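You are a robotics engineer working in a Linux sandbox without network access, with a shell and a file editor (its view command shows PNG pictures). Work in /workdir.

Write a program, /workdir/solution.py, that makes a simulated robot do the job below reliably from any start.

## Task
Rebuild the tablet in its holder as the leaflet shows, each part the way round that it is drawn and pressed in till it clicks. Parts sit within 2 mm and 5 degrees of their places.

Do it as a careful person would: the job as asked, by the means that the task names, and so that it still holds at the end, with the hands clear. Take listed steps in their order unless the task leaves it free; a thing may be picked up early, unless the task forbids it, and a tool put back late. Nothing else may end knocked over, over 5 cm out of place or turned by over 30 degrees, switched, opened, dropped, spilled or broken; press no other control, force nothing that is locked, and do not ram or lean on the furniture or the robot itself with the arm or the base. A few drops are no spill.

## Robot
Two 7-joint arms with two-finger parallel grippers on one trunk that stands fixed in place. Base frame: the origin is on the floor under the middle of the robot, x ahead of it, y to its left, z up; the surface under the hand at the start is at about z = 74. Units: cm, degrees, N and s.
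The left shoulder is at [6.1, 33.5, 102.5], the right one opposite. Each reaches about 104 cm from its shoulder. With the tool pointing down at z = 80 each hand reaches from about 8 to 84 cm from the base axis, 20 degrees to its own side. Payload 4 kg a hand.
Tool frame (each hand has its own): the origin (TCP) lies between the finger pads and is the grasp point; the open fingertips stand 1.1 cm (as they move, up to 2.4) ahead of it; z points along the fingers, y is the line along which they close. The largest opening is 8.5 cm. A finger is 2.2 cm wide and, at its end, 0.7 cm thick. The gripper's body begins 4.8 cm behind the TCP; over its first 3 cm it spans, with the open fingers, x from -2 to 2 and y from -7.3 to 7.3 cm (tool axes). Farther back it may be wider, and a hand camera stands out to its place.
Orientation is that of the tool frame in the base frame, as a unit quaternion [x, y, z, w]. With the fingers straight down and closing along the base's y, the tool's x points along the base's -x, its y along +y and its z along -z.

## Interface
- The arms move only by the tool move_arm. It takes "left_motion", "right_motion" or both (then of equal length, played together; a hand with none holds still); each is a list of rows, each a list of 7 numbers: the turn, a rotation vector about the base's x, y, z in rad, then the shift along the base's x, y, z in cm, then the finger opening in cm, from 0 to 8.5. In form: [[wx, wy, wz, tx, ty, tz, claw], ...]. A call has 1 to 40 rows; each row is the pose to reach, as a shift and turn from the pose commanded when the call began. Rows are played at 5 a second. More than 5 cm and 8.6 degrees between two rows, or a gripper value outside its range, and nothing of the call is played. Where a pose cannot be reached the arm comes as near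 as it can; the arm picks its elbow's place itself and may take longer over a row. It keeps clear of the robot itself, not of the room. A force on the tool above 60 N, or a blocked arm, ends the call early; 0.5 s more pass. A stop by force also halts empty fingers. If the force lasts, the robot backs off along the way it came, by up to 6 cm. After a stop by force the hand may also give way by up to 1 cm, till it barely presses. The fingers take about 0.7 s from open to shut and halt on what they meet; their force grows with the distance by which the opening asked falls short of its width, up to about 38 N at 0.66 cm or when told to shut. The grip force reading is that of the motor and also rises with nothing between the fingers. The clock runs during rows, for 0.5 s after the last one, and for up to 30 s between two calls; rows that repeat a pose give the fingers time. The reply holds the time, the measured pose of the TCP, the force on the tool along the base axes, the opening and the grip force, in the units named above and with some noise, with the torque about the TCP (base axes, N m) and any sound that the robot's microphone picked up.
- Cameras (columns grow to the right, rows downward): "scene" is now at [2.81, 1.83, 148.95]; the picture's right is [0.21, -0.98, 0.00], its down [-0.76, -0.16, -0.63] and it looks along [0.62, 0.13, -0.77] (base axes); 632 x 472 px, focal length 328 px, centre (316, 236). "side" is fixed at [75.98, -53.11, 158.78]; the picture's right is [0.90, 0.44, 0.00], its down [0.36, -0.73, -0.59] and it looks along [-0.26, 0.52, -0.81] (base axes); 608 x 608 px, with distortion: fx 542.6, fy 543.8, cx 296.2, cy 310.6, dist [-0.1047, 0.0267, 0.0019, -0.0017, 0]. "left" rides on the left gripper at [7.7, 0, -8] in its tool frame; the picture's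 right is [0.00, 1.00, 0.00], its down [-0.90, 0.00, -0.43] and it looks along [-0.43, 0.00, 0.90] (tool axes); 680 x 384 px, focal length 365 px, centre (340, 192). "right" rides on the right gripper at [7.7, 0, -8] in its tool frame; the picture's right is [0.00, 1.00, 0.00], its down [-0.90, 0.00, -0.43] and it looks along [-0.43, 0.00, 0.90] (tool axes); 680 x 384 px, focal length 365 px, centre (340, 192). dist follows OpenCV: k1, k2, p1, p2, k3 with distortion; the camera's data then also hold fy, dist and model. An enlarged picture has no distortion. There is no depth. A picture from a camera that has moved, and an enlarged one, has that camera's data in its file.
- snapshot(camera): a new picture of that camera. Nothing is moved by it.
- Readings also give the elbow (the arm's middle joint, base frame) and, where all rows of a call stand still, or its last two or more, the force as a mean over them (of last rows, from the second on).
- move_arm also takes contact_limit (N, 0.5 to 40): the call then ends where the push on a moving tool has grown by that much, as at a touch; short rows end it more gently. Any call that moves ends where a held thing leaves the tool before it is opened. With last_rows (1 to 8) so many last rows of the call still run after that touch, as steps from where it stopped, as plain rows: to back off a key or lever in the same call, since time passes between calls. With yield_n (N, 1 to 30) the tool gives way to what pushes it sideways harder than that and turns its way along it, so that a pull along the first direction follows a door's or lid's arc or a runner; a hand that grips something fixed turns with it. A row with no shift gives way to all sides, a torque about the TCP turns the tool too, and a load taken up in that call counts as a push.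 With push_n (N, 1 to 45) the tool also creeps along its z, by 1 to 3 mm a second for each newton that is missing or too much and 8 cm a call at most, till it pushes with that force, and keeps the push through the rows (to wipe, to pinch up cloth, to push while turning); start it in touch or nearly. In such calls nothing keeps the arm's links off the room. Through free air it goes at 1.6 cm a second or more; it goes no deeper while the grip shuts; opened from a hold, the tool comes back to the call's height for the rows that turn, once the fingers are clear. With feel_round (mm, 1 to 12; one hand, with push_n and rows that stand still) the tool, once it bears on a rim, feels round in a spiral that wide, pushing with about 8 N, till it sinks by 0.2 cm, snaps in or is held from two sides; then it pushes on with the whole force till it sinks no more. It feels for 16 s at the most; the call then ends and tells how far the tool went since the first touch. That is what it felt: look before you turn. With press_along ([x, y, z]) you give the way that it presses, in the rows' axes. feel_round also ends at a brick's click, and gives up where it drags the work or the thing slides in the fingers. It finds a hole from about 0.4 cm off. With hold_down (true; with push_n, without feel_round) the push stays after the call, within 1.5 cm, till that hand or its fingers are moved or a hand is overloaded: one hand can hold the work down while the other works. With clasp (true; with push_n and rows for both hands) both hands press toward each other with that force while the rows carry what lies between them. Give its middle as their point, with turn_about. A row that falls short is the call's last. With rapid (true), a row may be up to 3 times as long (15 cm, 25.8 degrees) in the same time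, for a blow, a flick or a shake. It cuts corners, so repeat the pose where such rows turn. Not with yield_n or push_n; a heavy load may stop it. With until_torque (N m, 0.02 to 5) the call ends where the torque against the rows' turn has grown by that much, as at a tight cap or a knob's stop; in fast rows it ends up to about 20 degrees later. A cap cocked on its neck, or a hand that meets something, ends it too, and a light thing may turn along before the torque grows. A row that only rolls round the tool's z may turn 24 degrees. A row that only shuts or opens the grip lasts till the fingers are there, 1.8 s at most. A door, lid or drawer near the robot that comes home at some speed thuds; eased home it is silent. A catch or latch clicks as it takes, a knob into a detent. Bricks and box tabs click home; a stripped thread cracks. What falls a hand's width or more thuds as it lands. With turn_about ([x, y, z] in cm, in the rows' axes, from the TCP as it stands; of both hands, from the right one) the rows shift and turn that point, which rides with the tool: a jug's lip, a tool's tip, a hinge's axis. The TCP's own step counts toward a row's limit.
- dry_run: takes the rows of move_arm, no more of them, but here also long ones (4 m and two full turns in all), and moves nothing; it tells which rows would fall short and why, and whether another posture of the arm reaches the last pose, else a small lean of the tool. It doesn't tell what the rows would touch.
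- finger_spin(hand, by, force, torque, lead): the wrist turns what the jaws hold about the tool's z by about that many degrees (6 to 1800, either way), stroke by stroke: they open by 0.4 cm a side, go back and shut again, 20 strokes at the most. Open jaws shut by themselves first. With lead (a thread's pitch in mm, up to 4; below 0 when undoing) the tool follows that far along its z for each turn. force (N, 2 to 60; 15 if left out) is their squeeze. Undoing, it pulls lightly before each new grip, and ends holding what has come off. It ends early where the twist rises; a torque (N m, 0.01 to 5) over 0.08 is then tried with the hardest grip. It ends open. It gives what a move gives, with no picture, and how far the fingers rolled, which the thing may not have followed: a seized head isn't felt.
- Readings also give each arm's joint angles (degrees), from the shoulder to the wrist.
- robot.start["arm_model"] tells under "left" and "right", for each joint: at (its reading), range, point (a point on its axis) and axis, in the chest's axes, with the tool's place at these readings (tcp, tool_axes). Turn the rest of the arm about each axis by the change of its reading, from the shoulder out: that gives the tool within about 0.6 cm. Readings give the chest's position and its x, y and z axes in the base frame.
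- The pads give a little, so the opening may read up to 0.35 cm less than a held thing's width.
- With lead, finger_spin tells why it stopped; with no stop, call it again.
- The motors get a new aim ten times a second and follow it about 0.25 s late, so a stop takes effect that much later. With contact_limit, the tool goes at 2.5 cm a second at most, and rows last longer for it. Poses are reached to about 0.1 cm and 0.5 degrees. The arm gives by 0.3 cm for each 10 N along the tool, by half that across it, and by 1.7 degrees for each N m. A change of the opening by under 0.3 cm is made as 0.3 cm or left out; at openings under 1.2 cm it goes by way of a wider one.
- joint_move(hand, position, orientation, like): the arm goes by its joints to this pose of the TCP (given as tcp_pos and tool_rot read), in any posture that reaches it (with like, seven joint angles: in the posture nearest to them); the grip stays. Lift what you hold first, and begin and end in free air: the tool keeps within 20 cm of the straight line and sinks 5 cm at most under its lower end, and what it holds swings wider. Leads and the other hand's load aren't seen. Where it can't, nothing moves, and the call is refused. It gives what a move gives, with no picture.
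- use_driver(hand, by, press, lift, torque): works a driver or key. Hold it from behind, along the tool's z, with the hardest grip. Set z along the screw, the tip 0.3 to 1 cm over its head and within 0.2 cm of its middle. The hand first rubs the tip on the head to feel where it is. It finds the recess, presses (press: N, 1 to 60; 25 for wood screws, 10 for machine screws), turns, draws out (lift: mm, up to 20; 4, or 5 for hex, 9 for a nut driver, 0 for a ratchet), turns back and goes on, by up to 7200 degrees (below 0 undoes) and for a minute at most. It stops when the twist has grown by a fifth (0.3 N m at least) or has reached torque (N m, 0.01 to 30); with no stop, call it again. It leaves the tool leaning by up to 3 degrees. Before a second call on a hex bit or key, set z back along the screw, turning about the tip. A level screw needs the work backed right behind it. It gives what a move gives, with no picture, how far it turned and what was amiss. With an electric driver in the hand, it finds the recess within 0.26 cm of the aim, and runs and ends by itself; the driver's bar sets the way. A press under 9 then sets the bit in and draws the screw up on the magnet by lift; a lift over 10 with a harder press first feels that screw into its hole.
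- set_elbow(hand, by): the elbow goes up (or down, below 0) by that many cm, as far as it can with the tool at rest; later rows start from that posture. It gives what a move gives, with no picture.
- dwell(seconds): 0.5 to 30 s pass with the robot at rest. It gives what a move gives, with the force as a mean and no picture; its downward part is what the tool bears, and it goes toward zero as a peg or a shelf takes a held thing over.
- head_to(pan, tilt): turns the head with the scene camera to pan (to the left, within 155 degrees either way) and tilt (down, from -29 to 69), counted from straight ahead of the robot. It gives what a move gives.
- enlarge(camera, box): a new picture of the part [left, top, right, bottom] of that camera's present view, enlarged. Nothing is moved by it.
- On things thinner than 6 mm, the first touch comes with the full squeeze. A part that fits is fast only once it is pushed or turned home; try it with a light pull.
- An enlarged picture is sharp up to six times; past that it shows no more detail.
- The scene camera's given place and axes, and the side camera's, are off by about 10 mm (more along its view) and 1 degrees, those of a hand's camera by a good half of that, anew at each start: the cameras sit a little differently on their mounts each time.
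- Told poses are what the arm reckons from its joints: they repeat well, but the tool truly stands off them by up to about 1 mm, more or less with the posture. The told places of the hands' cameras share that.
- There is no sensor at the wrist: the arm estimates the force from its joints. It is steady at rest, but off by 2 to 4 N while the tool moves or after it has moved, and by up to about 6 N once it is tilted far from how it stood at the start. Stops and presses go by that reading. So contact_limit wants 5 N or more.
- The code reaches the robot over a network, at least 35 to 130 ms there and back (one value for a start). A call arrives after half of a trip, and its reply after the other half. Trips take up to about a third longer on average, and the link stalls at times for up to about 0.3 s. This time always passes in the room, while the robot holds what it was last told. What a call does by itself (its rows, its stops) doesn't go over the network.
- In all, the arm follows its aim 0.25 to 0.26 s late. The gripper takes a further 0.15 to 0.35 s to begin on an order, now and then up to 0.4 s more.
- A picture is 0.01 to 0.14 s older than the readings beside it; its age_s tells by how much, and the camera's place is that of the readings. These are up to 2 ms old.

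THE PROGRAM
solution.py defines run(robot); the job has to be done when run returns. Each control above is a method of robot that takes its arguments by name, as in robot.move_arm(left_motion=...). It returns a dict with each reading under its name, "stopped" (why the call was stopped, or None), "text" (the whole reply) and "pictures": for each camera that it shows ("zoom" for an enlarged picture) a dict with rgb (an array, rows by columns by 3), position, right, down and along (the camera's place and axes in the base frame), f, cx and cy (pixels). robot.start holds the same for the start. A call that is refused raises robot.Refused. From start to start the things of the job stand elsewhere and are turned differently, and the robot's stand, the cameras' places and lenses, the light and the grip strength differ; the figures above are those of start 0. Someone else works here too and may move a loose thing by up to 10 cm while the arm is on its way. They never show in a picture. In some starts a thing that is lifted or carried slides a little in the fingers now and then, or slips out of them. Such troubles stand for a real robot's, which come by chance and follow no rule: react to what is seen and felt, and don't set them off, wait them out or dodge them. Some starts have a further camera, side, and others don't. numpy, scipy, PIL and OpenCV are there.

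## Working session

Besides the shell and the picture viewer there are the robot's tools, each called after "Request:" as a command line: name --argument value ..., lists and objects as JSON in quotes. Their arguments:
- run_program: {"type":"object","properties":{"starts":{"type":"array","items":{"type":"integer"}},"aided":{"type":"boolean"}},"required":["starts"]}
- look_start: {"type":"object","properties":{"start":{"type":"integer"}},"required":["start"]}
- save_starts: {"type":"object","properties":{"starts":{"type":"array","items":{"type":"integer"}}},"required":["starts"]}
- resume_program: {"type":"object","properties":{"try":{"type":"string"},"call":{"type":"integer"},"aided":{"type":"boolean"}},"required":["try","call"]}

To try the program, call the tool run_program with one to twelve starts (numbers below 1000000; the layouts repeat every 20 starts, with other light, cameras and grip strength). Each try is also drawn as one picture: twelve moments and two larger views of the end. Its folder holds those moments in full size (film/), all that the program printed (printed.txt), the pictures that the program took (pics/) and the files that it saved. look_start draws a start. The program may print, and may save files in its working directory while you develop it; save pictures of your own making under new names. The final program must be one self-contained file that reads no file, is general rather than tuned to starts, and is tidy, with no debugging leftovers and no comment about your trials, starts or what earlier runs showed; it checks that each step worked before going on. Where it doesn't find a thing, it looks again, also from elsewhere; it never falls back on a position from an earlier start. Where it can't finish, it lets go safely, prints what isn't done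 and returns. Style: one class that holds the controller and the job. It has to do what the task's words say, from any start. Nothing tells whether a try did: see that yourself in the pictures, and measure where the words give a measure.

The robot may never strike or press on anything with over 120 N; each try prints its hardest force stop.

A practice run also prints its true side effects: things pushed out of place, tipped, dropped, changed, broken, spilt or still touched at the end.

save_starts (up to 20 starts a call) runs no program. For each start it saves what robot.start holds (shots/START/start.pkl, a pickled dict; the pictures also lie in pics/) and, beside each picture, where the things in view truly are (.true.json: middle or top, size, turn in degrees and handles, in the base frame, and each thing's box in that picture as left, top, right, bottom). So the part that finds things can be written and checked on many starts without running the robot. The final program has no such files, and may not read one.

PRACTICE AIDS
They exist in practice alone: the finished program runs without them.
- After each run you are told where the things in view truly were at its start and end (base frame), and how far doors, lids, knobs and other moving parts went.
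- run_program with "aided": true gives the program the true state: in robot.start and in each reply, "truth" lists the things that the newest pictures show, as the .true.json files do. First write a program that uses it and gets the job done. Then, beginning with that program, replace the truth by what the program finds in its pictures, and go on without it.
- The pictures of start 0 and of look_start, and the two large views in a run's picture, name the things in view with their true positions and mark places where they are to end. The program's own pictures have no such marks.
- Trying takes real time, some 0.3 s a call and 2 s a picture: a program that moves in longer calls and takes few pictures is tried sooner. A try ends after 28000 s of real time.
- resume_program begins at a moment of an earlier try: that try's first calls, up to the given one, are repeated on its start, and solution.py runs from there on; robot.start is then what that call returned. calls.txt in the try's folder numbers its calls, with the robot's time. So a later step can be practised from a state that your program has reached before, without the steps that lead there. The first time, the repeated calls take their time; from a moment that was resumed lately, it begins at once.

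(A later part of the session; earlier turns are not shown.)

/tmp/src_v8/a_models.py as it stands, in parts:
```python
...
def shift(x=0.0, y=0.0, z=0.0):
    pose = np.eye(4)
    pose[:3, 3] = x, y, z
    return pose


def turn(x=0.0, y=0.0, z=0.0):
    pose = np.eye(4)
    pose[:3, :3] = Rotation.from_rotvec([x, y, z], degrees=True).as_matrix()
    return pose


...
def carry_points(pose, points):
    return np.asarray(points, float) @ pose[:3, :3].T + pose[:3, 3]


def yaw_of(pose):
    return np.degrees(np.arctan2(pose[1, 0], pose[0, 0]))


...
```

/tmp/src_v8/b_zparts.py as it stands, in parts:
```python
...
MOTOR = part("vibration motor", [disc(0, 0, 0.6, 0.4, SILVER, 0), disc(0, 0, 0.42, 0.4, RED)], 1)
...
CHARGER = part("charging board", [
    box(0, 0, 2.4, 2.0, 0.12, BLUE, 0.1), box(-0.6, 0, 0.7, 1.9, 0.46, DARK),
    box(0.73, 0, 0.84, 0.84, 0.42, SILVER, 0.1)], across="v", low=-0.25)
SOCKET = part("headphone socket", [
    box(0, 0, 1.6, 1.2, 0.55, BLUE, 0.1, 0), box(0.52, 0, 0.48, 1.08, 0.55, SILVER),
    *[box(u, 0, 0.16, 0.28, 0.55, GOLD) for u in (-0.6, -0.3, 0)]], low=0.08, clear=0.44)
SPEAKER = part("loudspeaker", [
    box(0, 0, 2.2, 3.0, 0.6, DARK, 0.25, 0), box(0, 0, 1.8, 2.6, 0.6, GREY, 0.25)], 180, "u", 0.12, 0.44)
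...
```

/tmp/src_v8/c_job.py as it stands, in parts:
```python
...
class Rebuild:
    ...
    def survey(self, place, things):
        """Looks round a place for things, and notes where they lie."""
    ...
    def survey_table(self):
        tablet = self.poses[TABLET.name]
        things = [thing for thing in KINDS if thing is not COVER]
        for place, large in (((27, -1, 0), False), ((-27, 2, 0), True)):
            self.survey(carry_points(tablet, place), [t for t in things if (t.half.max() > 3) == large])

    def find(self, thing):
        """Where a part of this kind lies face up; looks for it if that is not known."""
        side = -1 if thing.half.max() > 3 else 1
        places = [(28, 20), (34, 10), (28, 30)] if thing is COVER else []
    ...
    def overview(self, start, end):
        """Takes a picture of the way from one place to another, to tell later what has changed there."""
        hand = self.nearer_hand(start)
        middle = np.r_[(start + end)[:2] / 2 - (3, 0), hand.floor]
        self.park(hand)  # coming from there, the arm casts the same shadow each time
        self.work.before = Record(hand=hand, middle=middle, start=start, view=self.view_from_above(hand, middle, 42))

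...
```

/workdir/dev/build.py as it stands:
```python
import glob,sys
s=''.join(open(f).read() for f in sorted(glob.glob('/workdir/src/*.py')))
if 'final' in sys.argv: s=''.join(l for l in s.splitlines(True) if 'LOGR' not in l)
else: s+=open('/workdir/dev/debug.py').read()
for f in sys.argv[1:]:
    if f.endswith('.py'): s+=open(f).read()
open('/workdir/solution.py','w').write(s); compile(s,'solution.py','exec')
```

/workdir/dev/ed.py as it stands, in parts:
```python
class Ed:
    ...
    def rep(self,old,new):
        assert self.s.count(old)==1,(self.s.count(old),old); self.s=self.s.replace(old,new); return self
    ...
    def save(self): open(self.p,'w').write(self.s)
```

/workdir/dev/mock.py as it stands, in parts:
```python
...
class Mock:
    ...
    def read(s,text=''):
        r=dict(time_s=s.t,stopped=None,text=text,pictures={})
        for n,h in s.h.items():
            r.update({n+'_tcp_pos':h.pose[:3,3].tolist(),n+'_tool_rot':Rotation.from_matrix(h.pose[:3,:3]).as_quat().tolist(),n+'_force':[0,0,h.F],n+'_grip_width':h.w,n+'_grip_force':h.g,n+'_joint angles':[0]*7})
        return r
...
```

View /workdir/dev/a.png

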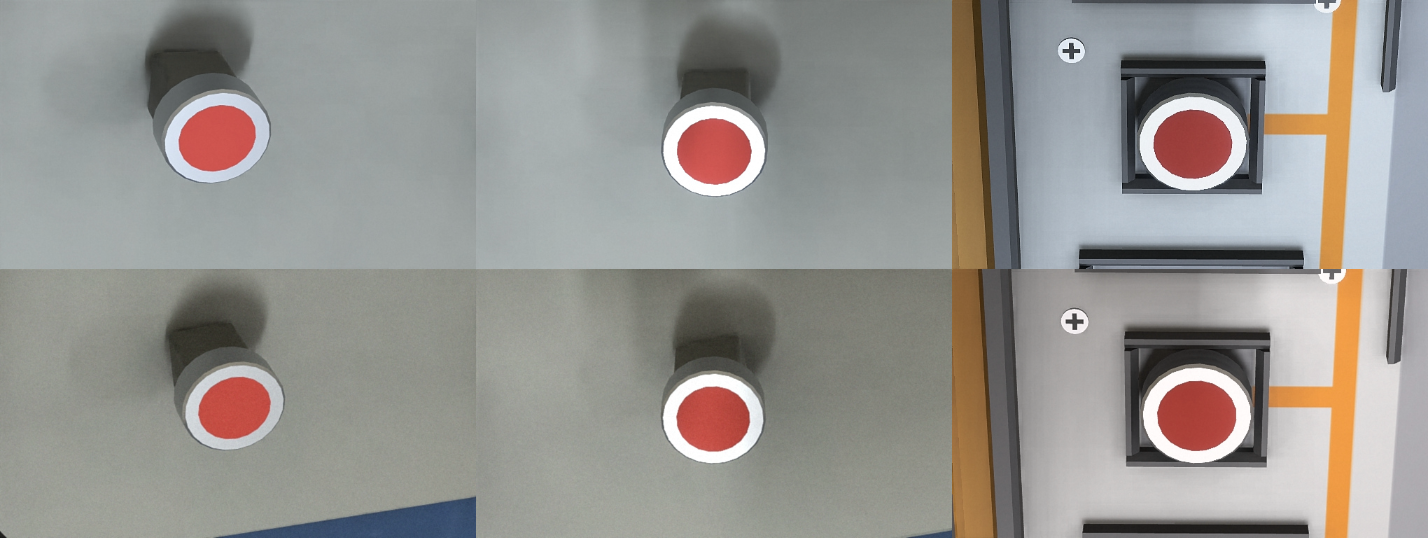

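```bash
cd /workdir && cat dev/ed.py && python3 - <<'E'
exec(open('dev/ed.py').read())
e=Ed('src/c_job.py')
e.rep("""        middle = np.r_[(start + end)[:2] / 2 - (3, 0), hand.floor]
""","""        middle = np.r_[(start + end)[:2] / 2 - (3, 0), hand.floor]
        middle[0] = max(middle[0], start[0] - 6.5, end[0] - 6.5)  # the picture ends 12 cm beyond this place
""")
e.rep("""            self.survey(carry_points(tablet, place), [t for t in things if (t.half.max() > 3) == large])
""","""            self.survey(carry_points(tablet, place), [t for t in things if (t.half.max() > 3) == large])
        turns = [yaw_of(pose) for thing in (SPEAKER, CHARGER, SOCKET) for pose in self.loose[thing.name]]
        if turns:  # the motor shows no way round, so it is taken to lie as its neighbours do
            self.loose[MOTOR.name] = [shift(*pose[:3, 3]) @ turn(z=np.median(turns)) for pose in self.loose[MOTOR.name]]
""")
e.save()
E
python3 dev/build.py /tmp/p_att.py && (time timeout 550 python3 dev/mock.py 13 slip=5 row=20 last=7 2>&1 | tail -8); grep -E "STEP 5|PLAN vib|measured|rss" /tmp/mock13/log.txt | sed -n 1,40p | cut -c1-150
```

```text
class Ed:
    def __init__(self,p): self.p=p; self.s=open(p).read()
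    def rep(self,old,new):
        assert self.s.count(old)==1,(self.s.count(old),old); self.s=self.s.replace(old,new); return self
    def between(self,a,b,new):
        i=self.s.index(a); j=self.s.index(b,i); self.s=self.s[:i]+new+self.s[j:]; return self
    def save(self): open(self.p,'w').write(self.s)
2 lines; [] ['The tablet is rebuilt.']
small shield: it slipped out of the fingers
The tablet is rebuilt.
seated 10 of 17 t 615.6000000000015
  61.2   measured [ 78.61  41.5   75.52   0.    -0.   -62.13] z-floor -0.44 match 1.00
 103.4   measured [ 67.79 -27.68  75.54  -0.     0.   -20.02] z-floor -0.42 match 1.00
 129.8   measured [ 57.99  11.06  74.04  -0.     0.   -90.28] z-floor -1.92 match 0.99
 170.2   measured [  60.59  -30.88   75.53   -0.     -0.   -114.03] z-floor -0.43 match 1.00
 195.8   measured [ 54.     7.05  74.04  -0.    -0.   -90.22] z-floor -1.92 match 1.00
 245.2   measured [  71.8   -17.2    75.51   -0.      0.   -114.07] z-floor -0.45 match 1.00
 270.8   measured [ 53.99   7.07  74.02   0.     0.   -90.21] z-floor -1.94 match 1.00
 308.7   measured [  62.6   -25.7    75.51   -0.      0.   -114.04] z-floor -0.45 match 1.00
 334.5 STEP 5 vibration motor call 312
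 341.7 PLAN vibration motor ('left', 'cost 11.4', 'w', np.float64(1.2), 'post', array([  0.  ,  -8.  ,   0.  , 180.01]))
 348.2   measured [ 59.4  -18.49  75.52  -0.     0.   -90.  ] z-floor -0.44 match 1.00
 388.4   measured [ 65.8  -32.9   75.53  -0.     0.   -18.01] z-floor -0.43 match 1.00
 414.6   measured [ 53.97   7.06  74.03  -0.     0.   -20.26] z-floor -1.93 match 1.00
 454.7   measured [ 91.7  -22.3   77.27  -0.06   0.08 -75.03] z-floor 1.31 match 1.00
 521.5   measured [ 63.7   33.51  75.54   0.    -0.   -61.27] z-floor -0.42 match 0.99
 560.1   measured [  64.6   -20.5    75.53   -0.      0.   -113.06] z-floor -0.43 match 1.00
 585.9   measured [ 57.99  11.04  74.03  -0.     0.   -90.2 ] z-floor -1.93 match 1.00
 615.6 rss MB 306
real	1m8.903s
user	1m35.696s
sys	0m1.289s
```

```bash
cd /workdir && python3 dev/build.py && (time timeout 570 python3 dev/mock.py 13 2>&1 | tail -4); grep -A12 -E "STEP 5" /tmp/mock13/log.txt | grep -E "PLAN|measured|STEP" | cut -c1-150; python3 dev/build.py final; awk 'length>120' solution.py; grep -n -i -E "LOG|debug|start [0-9]|run [0-9]" solution.py | head; wc solution.py; python3 -m pyflakes solution.py 2>&1 | head
```

```text
1 lines; [] ['The tablet is rebuilt.']
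The tablet is rebuilt.
seated 17 of 17 t 873.7000000000426
 327.7 STEP 5 vibration motor call 314
 334.9 PLAN vibration motor ('left', 'cost 9.7', 'w', np.float64(1.2), 'post', array([ -0.  ,  -6.  ,  -0.  , 179.99]))
 341.4   measured [  59.4   -18.49   75.52   -0.      0.   -108.59] z-floor -0.44 match 1.00
117:        step = np.log(np.add(under[-1].colour, 25) / np.add(shape.colour, 25)) if under else np.zeros(3)
158:    return Record(**{**vars(view), "rgb": cv2.morphologyEx(view.rgb, cv2.MORPH_CLOSE, spot)})
276:        return np.log(sample(view.rgb, project(view, points)).mean((0, 1)) + 25)
281:    return min(steps) > 0.2 and np.ptp(inside - np.log(np.add(thing.shapes[0].colour, 25))) < 0.55
286:    light = np.log(softened(view, pose[:3, 3], 0.08) + 25)
287:    edges = np.float32(cv2.morphologyEx(light, cv2.MORPH_GRADIENT, np.ones((3, 3))).max(2) > 0.1) * view.clear
293:    light = np.log(cv2.GaussianBlur(image, (0, 0), 0.6) + 25)
380:    old, new = (np.log(sample(cv2.GaussianBlur(view.rgb, (0, 0), 1.2), project(view, places)) + 25)
383:    white = np.log(240 + 25)
392:    flicker = 0.25 * cv2.morphologyEx(old, cv2.MORPH_GRADIENT, np.ones((9, 9))).max(2)  # of thin lines and edges
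 1514 10499 83645 solution.py
python3.13: No module named pyflakes
real	1m3.838s
user	1m31.798s
sys	0m1.071s
```

```bash
cd /workdir && cp -r src backups/src_v9 && cp solution.py backups/solution_v9.py
```

```text
(no output)
```

Request:
run_program --starts '[66,67,68,69,70,71,72,73,74,75]'

```text
start 66: the program ran to its end; ended at 1163 s after 833 calls; force stops 0; side effects: none; picture: runs/041_start66/film.png
truly, at the start (base frame, cm): main board middle [77.4, 39.7, 75.7], turned -81.0 degrees; large camera middle [73.0, -11.8, 75.8], turned -125.0 degrees; small camera middle [62.2, -18.2, 75.8], turned -126.0 degrees; card reader middle [63.9, -25.9, 75.7], turned -29.0 degrees; vibration motor middle [60.5, -10.5, 75.7], turned -121.0 degrees; headphone socket middle [68.2, -8.8, 75.8], turned -120.0 degrees; charging board middle [57.5, -15.2, 75.7], turned -121.0 degrees; antenna module middle [70.0, -16.5, 75.7], turned -33.0 degrees; loudspeaker middle [63.5, -5.8, 75.8], turned -122.0 degrees; loudspeaker middle [54.5, -19.9, 75.8], turned -119.0 degrees; tablet battery middle [68.2, 43.1, 75.7], turned -80.0 degrees; tablet battery middle [69.7, 33.6, 75.7], turned -80.0 degrees; wide shield middle [66.9, -21.2, 75.7], turned -32.0 degrees; small shield middle [59.2, -22.9, 75.7], turned -125.0 degrees; back cover middle [96.5, -13.6, 77.0], turned -114.0 degrees; camera window middle [65.2, -13.5, 75.7], turned -125.0 degrees
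truly, at the end (base frame, cm): main board middle [74.2, 12.8, 76.2], turned -90.0 degrees; large camera middle [74.4, 20.0, 76.3], turned -89.0 degrees; small camera middle [74.5, 6.0, 76.2], turned -90.0 degrees; card reader middle [71.9, 20.0, 76.2], turned -89.0 degrees; vibration motor middle [69.5, 20.0, 76.2], turned -89.0 degrees; headphone socket middle [74.5, 3.6, 76.2], turned -91.0 degrees; charging board middle [71.6, 3.8, 76.2], turned -90.0 degrees; antenna module middle [69.1, 4.0, 76.2], turned -90.0 degrees; loudspeaker middle [66.2, 20.0, 76.3], turned -89.0 degrees; loudspeaker middle [66.2, 4.0, 76.3], turned -90.0 degrees; tablet battery middle [68.5, 8.9, 76.2], turned -90.0 degrees; tablet battery middle [68.5, 15.1, 76.2], turned -90.0 degrees; wide shield middle [74.2, 15.4, 76.3], turned -90.0 degrees; small shield middle [74.2, 11.4, 76.3], turned -90.0 degrees; back cover middle [70.0, 12.0, 76.6], turned -90.0 degrees; camera window middle [74.5, 20.0, 77.0], turned -89.0 degrees
The tablet is rebuilt.

start 67: the program ran to its end; ended at 1049 s after 788 calls; force stops 0; side effects: none; picture: runs/041_start67/film.png
truly, at the start (base frame, cm): main board middle [72.1, 28.0, 75.7], turned -94.0 degrees; large camera middle [57.4, -18.7, 75.8], turned -61.0 degrees; small camera middle [58.4, -31.2, 75.8], turned -62.0 degrees; card reader middle [66.1, -33.0, 75.7], turned 35.0 degrees; vibration motor middle [50.7, -29.3, 75.7], turned -57.0 degrees; headphone socket middle [52.6, -21.6, 75.8], turned -56.0 degrees; charging board middle [53.7, -34.1, 75.7], turned -57.0 degrees; antenna module middle [60.3, -23.5, 75.7], turned 31.0 degrees; loudspeaker middle [47.8, -24.5, 75.8], turned -58.0 degrees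; loudspeaker middle [56.6, -38.9, 75.8], turned -55.0 degrees; tablet battery middle [63.9, 33.4, 75.7], turned -92.0 degrees; tablet battery middle [63.3, 23.8, 75.7], turned -92.0 degrees; wide shield middle [63.2, -28.3, 75.7], turned 32.0 degrees; small shield middle [61.4, -36.0, 75.7], turned -61.0 degrees; back cover middle [85.7, -23.4, 77.0], turned -73.0 degrees; camera window middle [55.5, -26.4, 75.7], turned -61.0 degrees
truly, at the end (base frame, cm): main board middle [64.2, 2.8, 76.2], turned -90.0 degrees; large camera middle [64.4, 10.0, 76.3], turned -89.0 degrees; card reader middle [61.9, 10.0, 76.2], turned -91.0 degrees; vibration motor middle [59.5, 10.0, 76.2], turned -90.0 degrees; headphone socket middle [64.5, -6.4, 76.2], turned -90.0 degrees; charging board middle [61.6, -6.2, 76.2], turned -92.0 degrees; antenna module middle [59.1, -6.0, 76.2], turned -90.0 degrees; loudspeaker middle [56.2, -6.0, 76.3], turned -90.0 degrees; loudspeaker middle [56.2, 10.0, 76.3], turned -90.0 degrees; tablet battery middle [58.5, -1.1, 76.2], turned -90.0 degrees; tablet battery middle [58.5, 5.1, 76.2], turned -90.0 degrees; wide shield middle [64.2, 5.4, 76.3], turned -90.0 degrees; small shield middle [64.2, 1.4, 76.3], turned -90.0 degrees; back cover middle [60.0, 2.0, 76.6], turned -90.0 degrees; camera window middle [64.3, 10.0, 77.0], turned -90.0 degrees; stand plate middle [57.8, 2.0, 77.0], turned -90.0 degrees
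small shield: the right arm stopped: stopped in row 5 (right hand): the held thing left the tool; the commanded pose is now the measured one
The tablet is rebuilt.

start 68: the program ran to its end; ended at 1137 s after 821 calls; force stops 0; side effects: none; picture: runs/041_start68/film.png
truly, at the start (base frame, cm): main board middle [73.4, 26.0, 75.7], turned -88.0 degrees; large camera middle [63.3, -27.5, 75.8], turned -109.0 degrees; small camera middle [54.8, -36.7, 75.8], turned -109.0 degrees; card reader middle [58.6, -43.7, 75.7], turned -13.0 degrees; vibration motor middle [50.9, -29.8, 75.7], turned -104.0 degrees; headphone socket middle [57.9, -26.0, 75.8], turned -104.0 degrees; charging board middle [49.4, -35.2, 75.7], turned -105.0 degrees; antenna module middle [61.7, -32.9, 75.7], turned -17.0 degrees; loudspeaker middle [52.5, -24.4, 75.8], turned -105.0 degrees; loudspeaker middle [47.8, -40.6, 75.8], turned -103.0 degrees; tablet battery middle [64.6, 30.5, 75.7], turned -87.0 degrees; tablet battery middle [64.9, 20.9, 75.7], turned -86.0 degrees; wide shield middle [60.1, -38.3, 75.7], turned -15.0 degrees; small shield middle [53.2, -42.1, 75.7], turned -109.0 degrees; back cover middle [80.7, -30.2, 77.0], turned -102.0 degrees; camera window middle [56.3, -31.4, 75.7], turned -109.0 degrees
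truly, at the end (base frame, cm): main board middle [64.2, -2.2, 76.2], turned -90.0 degrees; large camera middle [64.4, 5.0, 76.3], turned -90.0 degrees; card reader middle [61.9, 5.0, 76.2], turned -90.0 degrees; vibration motor middle [59.5, 5.0, 76.2], turned -91.0 degrees; headphone socket middle [64.5, -11.4, 76.2], turned -90.0 degrees; charging board middle [61.6, -11.2, 76.2], turned -90.0 degrees; antenna module middle [59.1, -11.0, 76.2], turned -88.0 degrees; loudspeaker middle [56.2, 5.0, 76.3], turned -90.0 degrees; loudspeaker middle [56.2, -11.0, 76.3], turned -90.0 degrees; tablet battery middle [58.5, -6.1, 76.2], turned -90.0 degrees; tablet battery middle [58.5, 0.1, 76.2], turned -90.0 degrees; wide shield middle [64.2, 0.4, 76.3], turned -90.0 degrees; small shield middle [64.2, -3.6, 76.3], turned -89.0 degrees; back cover middle [60.0, -3.0, 76.6], turned -90.0 degrees; camera window middle [64.5, 5.0, 77.0], turned -90.0 degrees; stand plate middle [57.8, -3.0, 77.0], turned -90.0 degrees
camera window: the right arm stopped: stopped in row 5 (right hand): the held thing left the tool; the commanded pose is now the measured one
camera window: it had to be turned over
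The tablet is rebuilt.

start 69: the program ran to its end; ended at 2099 s after 1229 calls; force stops 0; side effects: none; picture: runs/041_start69/film.png
truly, at the start (base frame, cm): main board middle [72.7, 40.2, 75.7], turned -94.0 degrees; large camera middle [76.3, -7.1, 75.8], turned -96.0 degrees; small camera middle [70.0, -18.0, 75.8], turned -96.0 degrees; card reader middle [75.3, -23.9, 75.7], turned 0.0 degrees; vibration motor middle [64.8, -12.1, 75.7], turned -92.0 degrees; headphone socket middle [70.7, -6.8, 75.8], turned -91.0 degrees; charging board middle [64.4, -17.7, 75.7], turned -92.0 degrees; antenna module middle [76.0, -12.7, 75.7], turned -4.0 degrees; loudspeaker middle [65.1, -6.5, 75.8], turned -92.0 degrees; loudspeaker middle [64.1, -23.2, 75.8], turned -90.0 degrees; tablet battery middle [64.5, 45.6, 75.7], turned -93.0 degrees; tablet battery middle [63.8, 36.0, 75.7], turned -93.0 degrees; wide shield middle [75.6, -18.3, 75.7], turned -3.0 degrees; small shield middle [69.7, -23.6, 75.7], turned -96.0 degrees; back cover middle [95.9, -10.2, 77.0], turned -79.0 degrees; camera window middle [70.4, -12.4, 75.7], turned -96.0 degrees
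truly, at the end (base frame, cm): main board middle [77.4, 14.2, 76.3], turned -147.0 degrees; large camera middle [83.6, 17.9, 76.5], turned -147.0 degrees; small camera middle [71.9, 10.3, 76.3], turned -57.0 degrees; card reader middle [82.3, 20.0, 76.5], turned -147.0 degrees; vibration motor middle [81.0, 22.0, 76.5], turned -148.0 degrees; headphone socket middle [69.8, 9.0, 76.3], turned 30.0 degrees; charging board middle [68.5, 11.5, 76.3], turned -147.0 degrees; antenna module middle [67.3, 13.7, 76.3], turned -147.0 degrees; loudspeaker middle [65.1, -6.5, 75.8], turned -92.0 degrees; loudspeaker middle [64.1, -23.2, 75.8], turned -90.0 degrees; tablet battery middle [64.5, 45.6, 75.7], turned -93.0 degrees; tablet battery middle [63.8, 36.0, 75.7], turned -93.0 degrees; wide shield middle [79.6, 15.6, 76.5], turned -147.0 degrees; small shield middle [76.3, 13.4, 76.4], turned -147.0 degrees; back cover middle [95.9, -10.2, 77.0], turned -79.0 degrees; camera window middle [70.4, -12.4, 75.7], turned -96.0 degrees
small camera: the left arm stopped: stopped in row 4 (left hand): the held thing left the tool; the commanded pose is now the measured one
headphone socket: it does not sit right in its place
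headphone socket: the left arm stopped: stopped in row 1 (left hand): the held thing left the tool; the commanded pose is now the measured one
headphone socket: the grip missed it
headphone socket: it had to be drawn clear
headphone socket: there is no room for the fingers
headphone socket: the grip missed it
headphone socket: it had to be drawn clear
headphone socket: the left arm stopped: stopped in row 10 (left hand): the held thing left the tool; the commanded pose is now the measured one
headphone socket: the grip missed it
headphone socket: the left arm stopped: stopped in row 4 (left hand): the held thing left the tool; the commanded pose is now the measured one
headphone socket: it had to be drawn clear
headphone socket: the grip missed it
headphone socket: the left arm stopped: stopped in row 4 (left hand): the held thing left the tool; the commanded pose is now the measured one
headphone socket: it had to be drawn clear
headphone socket: the grip missed it
headphone socket: the grip missed it
headphone socket: it had to be drawn clear
headphone socket: the grip missed it
headphone socket: the grip missed it
headphone socket: it had to be drawn clear
headphone socket: the grip missed it
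headphone socket: the left arm stopped: stopped in row 3 (left hand): the held thing left the tool; the commanded pose is now the measured one
headphone socket: it had to be drawn clear
headphone socket: the grip missed it
Not fitted: headphone socket, loudspeaker, loudspeaker, battery, battery, back cover, white plate, camera window

start 70: the program ran to its end; ended at 1022 s after 756 calls; force stops 0; side effects: none; picture: runs/041_start70/film.png
truly, at the start (base frame, cm): main board middle [73.3, 40.0, 75.7], turned -84.0 degrees; large camera middle [60.0, -6.9, 75.8], turned -70.0 degrees; small camera middle [59.1, -19.4, 75.8], turned -71.0 degrees; card reader middle [66.4, -22.5, 75.7], turned 25.0 degrees; vibration motor middle [51.8, -16.3, 75.7], turned -66.0 degrees; headphone socket middle [54.9, -9.0, 75.8], turned -65.0 degrees; charging board middle [53.9, -21.5, 75.7], turned -66.0 degrees; antenna module middle [62.2, -12.1, 75.7], turned 22.0 degrees; loudspeaker middle [49.7, -11.1, 75.8], turned -67.0 degrees; loudspeaker middle [56.0, -26.7, 75.8], turned -65.0 degrees; tablet battery middle [64.2, 43.9, 75.7], turned -83.0 degrees; tablet battery middle [65.2, 34.4, 75.7], turned -83.0 degrees; wide shield middle [64.3, -17.3, 75.7], turned 23.0 degrees; small shield middle [61.2, -24.6, 75.7], turned -71.0 degrees; back cover middle [83.3, -9.5, 77.0], turned -85.0 degrees; camera window middle [57.0, -14.2, 75.7], turned -70.0 degrees
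truly, at the end (base frame, cm): main board middle [64.2, 12.8, 76.2], turned -90.0 degrees; large camera middle [64.4, 20.0, 76.3], turned -90.0 degrees; small camera middle [64.5, 6.0, 76.2], turned -90.0 degrees; card reader middle [61.9, 20.0, 76.2], turned -90.0 degrees; vibration motor middle [59.5, 20.0, 76.2], turned -94.0 degrees; headphone socket middle [64.5, 3.6, 76.2], turned -90.0 degrees; charging board middle [61.6, 3.8, 76.2], turned -90.0 degrees; antenna module middle [59.1, 4.0, 76.2], turned -90.0 degrees; loudspeaker middle [56.2, 20.0, 76.3], turned -90.0 degrees; loudspeaker middle [56.2, 4.0, 76.3], turned -90.0 degrees; tablet battery middle [58.5, 8.9, 76.2], turned -90.0 degrees; tablet battery middle [58.5, 15.1, 76.2], turned -90.0 degrees; wide shield middle [64.2, 15.4, 76.3], turned -90.0 degrees; small shield middle [64.2, 11.4, 76.3], turned -90.0 degrees; back cover middle [60.0, 12.0, 76.6], turned -90.0 degrees; camera window middle [64.4, 20.0, 77.0], turned -90.0 degrees
The tablet is rebuilt.

start 71: the program ran to its end; ended at 1045 s after 757 calls; force stops 0; side effects: none; picture: runs/041_start71/film.png
truly, at the start (base frame, cm): main board middle [64.4, 24.7, 75.7], turned -105.0 degrees; large camera middle [67.7, -22.2, 75.8], turned -93.0 degrees; small camera middle [62.0, -33.3, 75.8], turned -94.0 degrees; card reader middle [67.5, -39.0, 75.7], turned 3.0 degrees; vibration motor middle [56.4, -27.7, 75.7], turned -89.0 degrees; headphone socket middle [62.1, -22.1, 75.8], turned -88.0 degrees; charging board middle [56.4, -33.3, 75.7], turned -89.0 degrees; antenna module middle [67.6, -27.8, 75.7], turned -1.0 degrees; loudspeaker middle [56.5, -22.1, 75.8], turned -90.0 degrees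; loudspeaker middle [56.3, -38.9, 75.8], turned -87.0 degrees; tablet battery middle [57.4, 31.6, 75.7], turned -104.0 degrees; tablet battery middle [54.8, 22.3, 75.7], turned -104.0 degrees; wide shield middle [67.6, -33.4, 75.7], turned 0.0 degrees; small shield middle [61.9, -38.9, 75.7], turned -94.0 degrees; back cover middle [81.3, -29.4, 77.0], turned -100.0 degrees; camera window middle [62.0, -27.7, 75.7], turned -93.0 degrees
truly, at the end (base frame, cm): main board middle [64.2, -2.1, 76.2], turned -90.0 degrees; large camera middle [64.4, 5.1, 76.3], turned -90.0 degrees; card reader middle [61.9, 5.1, 76.2], turned -91.0 degrees; vibration motor middle [59.5, 5.1, 76.2], turned -90.0 degrees; headphone socket middle [64.5, -11.3, 76.2], turned -89.0 degrees; charging board middle [61.6, -11.1, 76.2], turned -89.0 degrees; antenna module middle [59.1, -10.9, 76.2], turned -90.0 degrees; loudspeaker middle [56.2, -10.9, 76.3], turned -90.0 degrees; loudspeaker middle [56.2, 5.1, 76.3], turned -90.0 degrees; tablet battery middle [58.5, -6.0, 76.2], turned -90.0 degrees; tablet battery middle [58.5, 0.2, 76.2], turned -90.0 degrees; wide shield middle [64.2, 0.5, 76.3], turned -90.0 degrees; small shield middle [64.2, -3.5, 76.3], turned -90.0 degrees; back cover middle [60.0, -2.9, 76.6], turned -90.0 degrees; camera window middle [64.5, 5.1, 77.0], turned -90.0 degrees; stand plate middle [57.8, -2.9, 77.0], turned -90.0 degrees
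back cover: it does not click in
The tablet is rebuilt.

start 72: the program ran to its end; ended at 1150 s after 844 calls; force stops 0; side effects: none; picture: runs/041_start72/film.png
truly, at the start (base frame, cm): main board middle [74.3, 28.1, 75.7], turned -87.0 degrees; large camera middle [57.4, -20.4, 75.8], turned -100.0 degrees; small camera middle [50.5, -30.8, 75.8], turned -100.0 degrees; card reader middle [55.3, -37.1, 75.7], turned -4.0 degrees; vibration motor middle [45.6, -24.6, 75.7], turned -96.0 degrees; headphone socket middle [51.9, -19.7, 75.8], turned -95.0 degrees; charging board middle [44.9, -30.1, 75.7], turned -96.0 degrees; antenna module middle [56.7, -26.0, 75.7], turned -8.0 degrees; loudspeaker middle [46.3, -19.0, 75.8], turned -96.0 degrees; loudspeaker middle [44.2, -35.7, 75.8], turned -94.0 degrees; tablet battery middle [65.5, 32.5, 75.7], turned -86.0 degrees; tablet battery middle [66.0, 22.9, 75.7], turned -86.0 degrees; wide shield middle [56.0, -31.5, 75.7], turned -7.0 degrees; small shield middle [49.8, -36.4, 75.7], turned -100.0 degrees; back cover middle [73.9, -28.3, 77.0], turned -114.0 degrees; camera window middle [51.2, -25.3, 75.7], turned -100.0 degrees
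truly, at the end (base frame, cm): main board middle [64.2, 2.8, 76.2], turned -90.0 degrees; large camera middle [64.4, 10.0, 76.3], turned -90.0 degrees; small camera middle [64.5, -4.0, 76.2], turned -89.0 degrees; card reader middle [61.9, 10.0, 76.2], turned -90.0 degrees; vibration motor middle [59.5, 10.0, 76.2], turned -91.0 degrees; headphone socket middle [64.5, -6.4, 76.2], turned -88.0 degrees; charging board middle [61.6, -6.2, 76.2], turned -90.0 degrees; antenna module middle [59.1, -6.0, 76.2], turned -90.0 degrees; loudspeaker middle [56.2, -6.0, 76.3], turned -90.0 degrees; loudspeaker middle [56.2, 10.0, 76.3], turned -90.0 degrees; tablet battery middle [58.5, -1.1, 76.2], turned -90.0 degrees; tablet battery middle [58.5, 5.1, 76.2], turned -90.0 degrees; wide shield middle [64.2, 5.4, 76.3], turned -90.0 degrees; small shield middle [64.2, 1.4, 76.3], turned -89.0 degrees; back cover middle [60.0, 2.0, 76.6], turned -90.0 degrees; camera window middle [64.4, 10.1, 77.0], turned -89.0 degrees
battery: the left arm stopped: stopped in row 6 (left hand): the held thing left the tool; the commanded pose is now the measured one
battery: the left arm stopped: stopped in row 5 (left hand): the held thing left the tool; the commanded pose is now the measured one
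battery: it does not lie flat where it was seen
The tablet is rebuilt.

start 73: the program ran to its end; ended at 1221 s after 866 calls; force stops 0; side effects: none; picture: runs/041_start73/film.png
truly, at the start (base frame, cm): main board middle [78.6, 41.5, 75.7], turned -62.0 degrees; large camera middle [71.8, -17.2, 75.8], turned -114.0 degrees; small camera middle [62.6, -25.7, 75.8], turned -114.0 degrees; card reader middle [65.8, -32.9, 75.7], turned -18.0 degrees; vibration motor middle [59.4, -18.5, 75.7], turned -109.0 degrees; headphone socket middle [66.6, -15.2, 75.8], turned -108.0 degrees; charging board middle [57.4, -23.7, 75.7], turned -109.0 degrees; antenna module middle [69.8, -22.5, 75.7], turned -21.0 degrees; loudspeaker middle [61.4, -13.2, 75.8], turned -110.0 degrees; loudspeaker middle [55.4, -28.9, 75.8], turned -108.0 degrees; tablet battery middle [68.7, 41.8, 75.7], turned -61.0 degrees; tablet battery middle [73.2, 33.3, 75.7], turned -61.0 degrees; wide shield middle [67.8, -27.7, 75.7], turned -20.0 degrees; small shield middle [60.6, -30.9, 75.7], turned -114.0 degrees; back cover middle [91.7, -22.3, 77.0], turned -75.0 degrees; camera window middle [64.6, -20.5, 75.7], turned -113.0 degrees
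truly, at the end (base frame, cm): main board middle [74.2, 7.8, 76.2], turned -90.0 degrees; large camera middle [74.4, 15.0, 76.3], turned -89.0 degrees; small camera middle [74.5, 1.0, 76.2], turned -90.0 degrees; card reader middle [71.9, 15.0, 76.2], turned -89.0 degrees; headphone socket middle [74.5, -1.4, 76.2], turned -91.0 degrees; antenna module middle [69.1, -1.0, 76.2], turned -90.0 degrees; loudspeaker middle [66.2, 15.0, 76.3], turned -90.0 degrees; tablet battery middle [68.5, 3.9, 76.2], turned -90.0 degrees; tablet battery middle [68.5, 10.1, 76.2], turned -90.0 degrees; wide shield middle [74.2, 10.4, 76.3], turned -90.0 degrees; small shield middle [74.2, 6.4, 76.3], turned -90.0 degrees; back cover middle [70.0, 7.0, 76.6], turned -90.0 degrees; camera window middle [74.4, 15.0, 77.0], turned -89.0 degrees; stand plate middle [67.8, 7.0, 77.0], turned -90.0 degrees; parts board middle [63.6, -23.1, 74.9], turned -111.0 degrees; parts board middle [71.3, 37.7, 74.7], turned -62.0 degrees
battery: the left arm stopped: stopped in row 11 (left hand): the held thing left the tool; the commanded pose is now the measured one
The tablet is rebuilt.

start 74: the program ran to its end; ended at 940 s after 715 calls; force stops 0; side effects: none; picture: runs/041_start74/film.png
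truly, at the start (base frame, cm): main board middle [63.0, 27.6, 75.7], turned -84.0 degrees; large camera middle [65.4, -27.2, 75.8], turned -119.0 degrees; small camera middle [55.4, -34.8, 75.8], turned -119.0 degrees; card reader middle [58.0, -42.3, 75.7], turned -23.0 degrees; vibration motor middle [52.9, -27.3, 75.7], turned -114.0 degrees; headphone socket middle [60.4, -24.8, 75.8], turned -113.0 degrees; charging board middle [50.4, -32.4, 75.7], turned -114.0 degrees; antenna module middle [62.9, -32.3, 75.7], turned -26.0 degrees; loudspeaker middle [55.3, -22.3, 75.8], turned -115.0 degrees; loudspeaker middle [48.0, -37.4, 75.8], turned -113.0 degrees; tablet battery middle [53.9, 31.4, 75.7], turned -82.0 degrees; tablet battery middle [55.0, 21.9, 75.7], turned -82.0 degrees; wide shield middle [60.5, -37.3, 75.7], turned -25.0 degrees; small shield middle [53.0, -39.9, 75.7], turned -119.0 degrees; back cover middle [80.2, -29.2, 77.0], turned -99.0 degrees; camera window middle [57.9, -29.8, 75.7], turned -118.0 degrees
truly, at the end (base frame, cm): main board middle [64.2, -2.2, 76.2], turned -90.0 degrees; large camera middle [64.4, 5.0, 76.3], turned -90.0 degrees; card reader middle [61.9, 5.0, 76.2], turned -92.0 degrees; vibration motor middle [59.5, 5.0, 76.2], turned -93.0 degrees; headphone socket middle [64.5, -11.4, 76.2], turned -90.0 degrees; charging board middle [61.6, -11.2, 76.2], turned -91.0 degrees; antenna module middle [59.1, -11.0, 76.2], turned -89.0 degrees; loudspeaker middle [56.2, 5.0, 76.3], turned -90.0 degrees; loudspeaker middle [56.2, -11.0, 76.3], turned -90.0 degrees; tablet battery middle [58.5, -6.1, 76.2], turned -90.0 degrees; tablet battery middle [58.5, 0.1, 76.2], turned -90.0 degrees; wide shield middle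 [64.2, 0.4, 76.3], turned -90.0 degrees; small shield middle [64.2, -3.6, 76.3], turned -90.0 degrees; back cover middle [60.0, -3.0, 76.6], turned -90.0 degrees; camera window middle [64.5, 5.0, 77.0], turned -89.0 degrees; stand plate middle [57.8, -3.0, 77.0], turned -90.0 degrees
The tablet is rebuilt.

start 75: the program ran to its end; ended at 984 s after 739 calls; force stops 0; side effects: none; picture: runs/041_start75/film.png
truly, at the start (base frame, cm): main board middle [78.3, 28.2, 75.7], turned -93.0 degrees; large camera middle [59.5, -22.3, 75.8], turned -92.0 degrees; small camera middle [54.1, -33.6, 75.8], turned -92.0 degrees; card reader middle [59.8, -39.1, 75.7], turned 4.0 degrees; vibration motor middle [48.4, -28.1, 75.7], turned -87.0 degrees; headphone socket middle [53.9, -22.4, 75.8], turned -86.0 degrees; charging board middle [48.5, -33.7, 75.7], turned -87.0 degrees; antenna module middle [59.6, -27.9, 75.7], turned 1.0 degrees; loudspeaker middle [48.3, -22.5, 75.8], turned -88.0 degrees; loudspeaker middle [48.6, -39.3, 75.8], turned -86.0 degrees; tablet battery middle [70.0, 33.5, 75.7], turned -92.0 degrees; tablet battery middle [69.4, 23.9, 75.7], turned -92.0 degrees; wide shield middle [59.7, -33.5, 75.7], turned 2.0 degrees; small shield middle [54.2, -39.2, 75.7], turned -92.0 degrees; back cover middle [83.5, -34.7, 77.0], turned -63.0 degrees; camera window middle [54.0, -28.0, 75.7], turned -91.0 degrees
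truly, at the end (base frame, cm): main board middle [69.2, -2.2, 76.2], turned -90.0 degrees; large camera middle [69.4, 5.0, 76.3], turned -90.0 degrees; card reader middle [66.9, 5.0, 76.2], turned -90.0 degrees; vibration motor middle [64.5, 5.0, 76.2], turned -91.0 degrees; headphone socket middle [69.5, -11.4, 76.2], turned -91.0 degrees; charging board middle [66.6, -11.2, 76.2], turned -90.0 degrees; antenna module middle [64.1, -11.0, 76.2], turned -90.0 degrees; loudspeaker middle [61.2, -11.0, 76.3], turned -90.0 degrees; loudspeaker middle [61.2, 5.0, 76.3], turned -90.0 degrees; tablet battery middle [63.5, -6.1, 76.2], turned -90.0 degrees; tablet battery middle [63.5, 0.1, 76.2], turned -90.0 degrees; wide shield middle [69.2, 0.4, 76.3], turned -90.0 degrees; small shield middle [69.2, -3.6, 76.3], turned -90.0 degrees; back cover middle [65.0, -3.0, 76.6], turned -90.0 degrees; camera window middle [69.4, 5.0, 77.0], turned -90.0 degrees; stand plate middle [62.8, -3.0, 77.0], turned -90.0 degrees
The tablet is rebuilt.
```

```bash
cd /workdir; ls runs/041_start69 runs/041_start69/film; ls runs/041_start69/pics | wc -l; head -5 runs/041_start69/calls.txt; cat dev/off.py
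```

```text
runs/041_start69:
calls.txt
film
film.png
pics
printed.txt
solution.py

runs/041_start69/film:
00_0s.png
01_56s.png
02_108s.png
03_202s.png
04_312s.png
05_478s.png
06_698s.png
07_859s.png
08_1064s.png
09_1385s.png
10_1709s.png
11_2099s.png
774
1 1.1 s dwell
2 1.1 s snapshot
3 1.2 s snapshot
4 4.4 s joint_move
5 7.2 s joint_move
import sys, json, cv2, numpy as np
src = "".join(open(f"/workdir/src/{n}.py").read() for n in ("a_models","b_vision","b_zparts","c_job"))
src = "\n".join(l for l in src.split("\n") if "LOGR" not in l)
exec(src)
np.set_printoptions(precision=2, suppress=True, linewidth=200)
def load(d, n, kind="zoom"):
    p=f"/workdir/runs/{d}/pics/{n:03d}_{kind}"
    j=json.load(open(p+".json")); rgb=cv2.imread(p+".png")[...,::-1].astype(np.float32)
    v=Record(rgb=np.ascontiguousarray(rgb), pose=Rebuild.told_camera(j), f=j["f"], centre=np.array([j["cx"],j["cy"]]))
    v.clear=np.pad(np.ones(np.subtract(rgb.shape[:2],8),np.float32),4); return v
def drawfit(v, edges, pose, colour=(255,0,0), im=None):
    im=v.rgb.astype(np.uint8).copy() if im is None else im
    for p in project(v, carry_points(pose, edges[:,:3])): cv2.circle(im,(int(p[0]),int(p[1])),1,colour,-1)
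    return im
```

View /workdir/runs/041_start69/film.png

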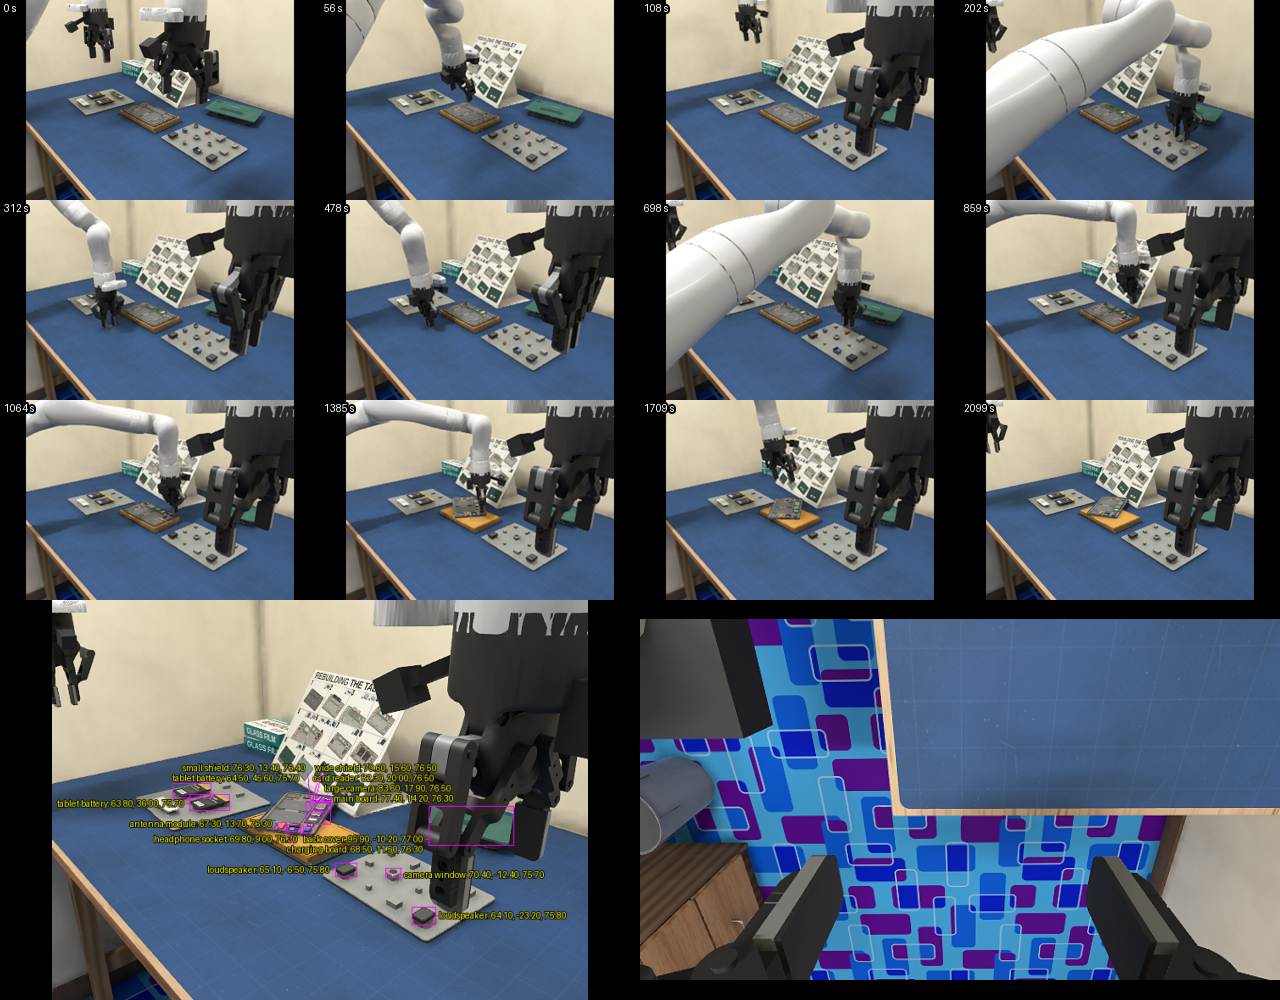

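```bash
cd /workdir && awk '$2>800 && $2<1130' runs/041_start69/calls.txt | grep -E "snapshot|enlarge" | awk '{printf "%s:%s:%s ", $1,$2,substr($4,1,1)}'; echo; ls runs/041_start69/pics | grep png | sed -n '1,4p;200,215p'
```

```text
560:800.5:e 561:800.7:e 565:809.1:s 569:821.8:e 571:823.1:e 575:828.0:s 577:829.2:s 578:829.3:e 581:832.5:e 582:832.6:e 588:839.5:e 589:839.6:e 590:839.8:e 596:850.0:e 597:850.2:e 598:850.4:e 604:861.1:e 605:861.3:e 606:861.4:e 613:873.6:e 614:873.7:e 615:873.9:e 642:913.5:e 643:913.6:e 644:913.8:e 646:915.0:e 647:915.1:e 648:915.3:e 650:916.7:e 651:916.8:e 657:929.9:s 660:940.9:e 662:942.2:e 664:952.2:s 667:956.3:e 669:957.7:e 673:962.5:s 675:964.0:s 676:964.1:e 683:978.1:s 686:989.8:e 688:991.8:e 690:1000.9:s 694:1009.2:s 696:1011.5:s 705:1030.7:s 708:1042.4:e 710:1043.6:e 712:1049.4:e 714:1050.7:e 729:1099.5:s 732:1111.2:e 734:1112.4:e 736:1114.7:e 738:1115.9:e 740:1124.2:s 
000_left.png
000_right.png
000_scene.png
000_side.png
366_left.png
367_zoom.png
374_right.png
378_zoom.png
380_zoom.png
383_zoom.png
385_zoom.png
389_left.png
391_left.png
392_zoom.png
395_zoom.png
396_zoom.png
403_zoom.png
404_zoom.png
414_zoom.png
415_zoom.png
```

```bash
cd /workdir && cat > dev/pics.py <<'E'
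# usage: pics.py RUNDIR COLS SCALE n n ...   (pictures of a final-build run, by call number)
import sys,glob,cv2,numpy as np
d=glob.glob('/workdir/runs/'+sys.argv[1]+'*')[0]; cols=int(sys.argv[2]); k=float(sys.argv[3]); ims=[]
for n in sys.argv[4:]:
    f=glob.glob(d+'/pics/%03d_*.png'%int(n))[0]; im=cv2.resize(cv2.imread(f),(int(680*k),int(384*k)),interpolation=cv2.INTER_AREA)
    cv2.putText(im,f.split('/')[-1][:-4],(3,14),0,0.5,(0,255,255),1); ims.append(im)
while len(ims)%cols: ims.append(ims[0]*0)
cv2.imwrite('/workdir/dev/a.png',np.vstack([np.hstack(ims[i:i+cols]) for i in range(0,len(ims),cols)]))
E
python3 dev/pics.py 041_start69 4 0.55 565 569 571 578 581 582 588 589 590 597 598 605 606 614 615 643 644 647 648 651
```

```text
Traceback (most recent call last):
  File "/workdir/dev/pics.py", line 5, in <module>
    f=glob.glob(d+'/pics/%03d_*.png'%int(n))[0]; im=cv2.resize(cv2.imread(f),(int(680*k),int(384*k)),interpolation=cv2.INTER_AREA)
      ~~~~~~~~~~~~~~~~~~~~~~~~~~~~~~~~~~~~~~^^^
IndexError: list index out of range
```

View /workdir/dev/a.png

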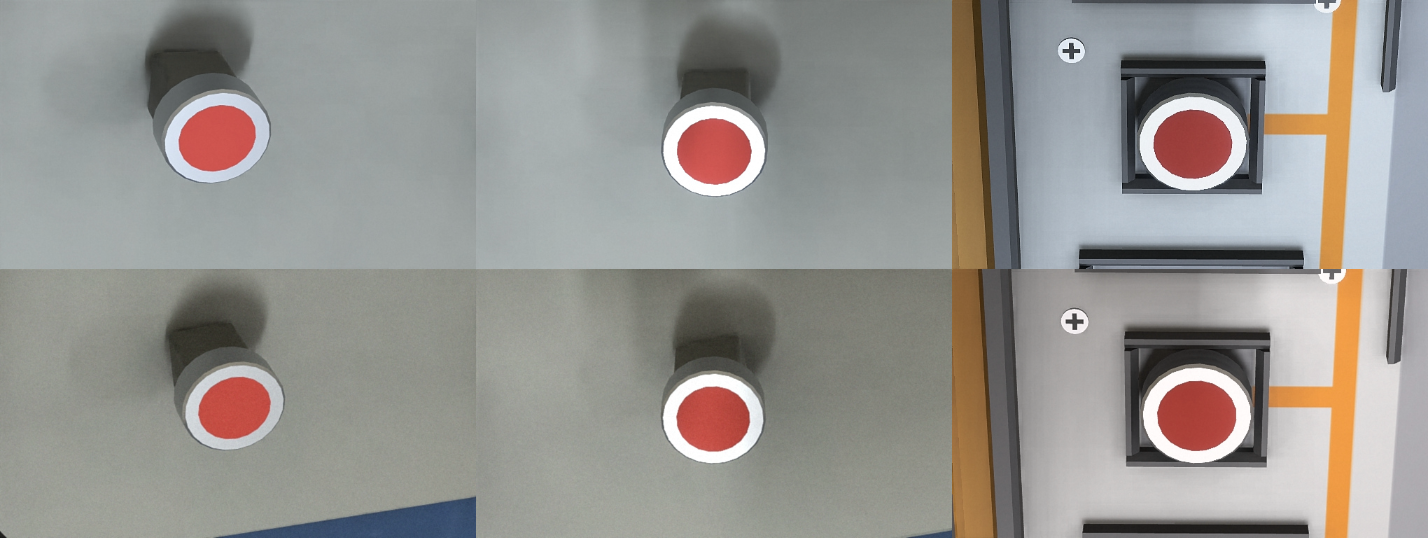

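```bash
cd /workdir && ls runs/041_start69/pics | grep png | awk -F_ '$1>=555 && $1<=745' | tr '\n' ' '; echo;  ls runs/041_start69/pics | grep png | awk -F_ '$1<=80' | tr '\n' ' '; cat runs/041_start69/pics/000_left.json
```

```text
555_zoom.png 558_zoom.png 559_zoom.png 565_zoom.png 566_zoom.png 573_zoom.png 574_zoom.png 578_right.png 581_zoom.png 583_zoom.png 588_right.png 590_right.png 591_zoom.png 594_zoom.png 595_zoom.png 601_zoom.png 602_zoom.png 611_zoom.png 612_zoom.png 616_right.png 621_zoom.png 623_zoom.png 627_left.png 629_left.png 630_zoom.png 633_zoom.png 634_zoom.png 640_zoom.png 641_zoom.png 642_zoom.png 648_zoom.png 649_zoom.png 650_zoom.png 657_zoom.png 658_zoom.png 659_zoom.png 666_zoom.png 667_zoom.png 668_zoom.png 696_zoom.png 697_zoom.png 698_zoom.png 700_zoom.png 701_zoom.png 702_zoom.png 704_zoom.png 705_zoom.png 711_right.png 714_zoom.png 716_zoom.png 718_left.png 722_zoom.png 724_zoom.png 728_left.png 730_left.png 731_zoom.png 738_right.png 741_zoom.png 743_zoom.png 745_left.png 
000_left.png 000_right.png 000_scene.png 000_side.png 002_left.png 003_right.png 008_left.png 011_left.png 013_left.png 016_left.png 018_left.png 021_left.png 031_right.png 033_right.png 036_right.png 038_right.png 041_right.png 048_right.png 049_zoom.png 050_zoom.png 051_zoom.png 052_zoom.png 054_zoom.png 055_zoom.png 056_zoom.png 057_zoom.png 059_zoom.png 060_zoom.png 061_zoom.png 062_zoom.png 067_left.png 068_zoom.png 070_zoom.png 071_zoom.png 072_zoom.png 076_left.png 080_zoom.png {"position": [44.47, 15.28, 108.71], "right": [-0.0015, 1.0, -0.001], "down": [0.9022, 0.0018, 0.4314], "along": [0.4314, -0.0002, -0.9022], "f": 364.8, "cx": 340.0, "cy": 192.0, "age_s": 0.027}
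```

```bash
cd /workdir && python3 dev/pics.py 041_start69 4 0.55 578 581 583 591 594 595 611 612 621 623 630 633 641 642 649 650 658 659 667 668 697 698 701 705
```

```text
(no output)
```

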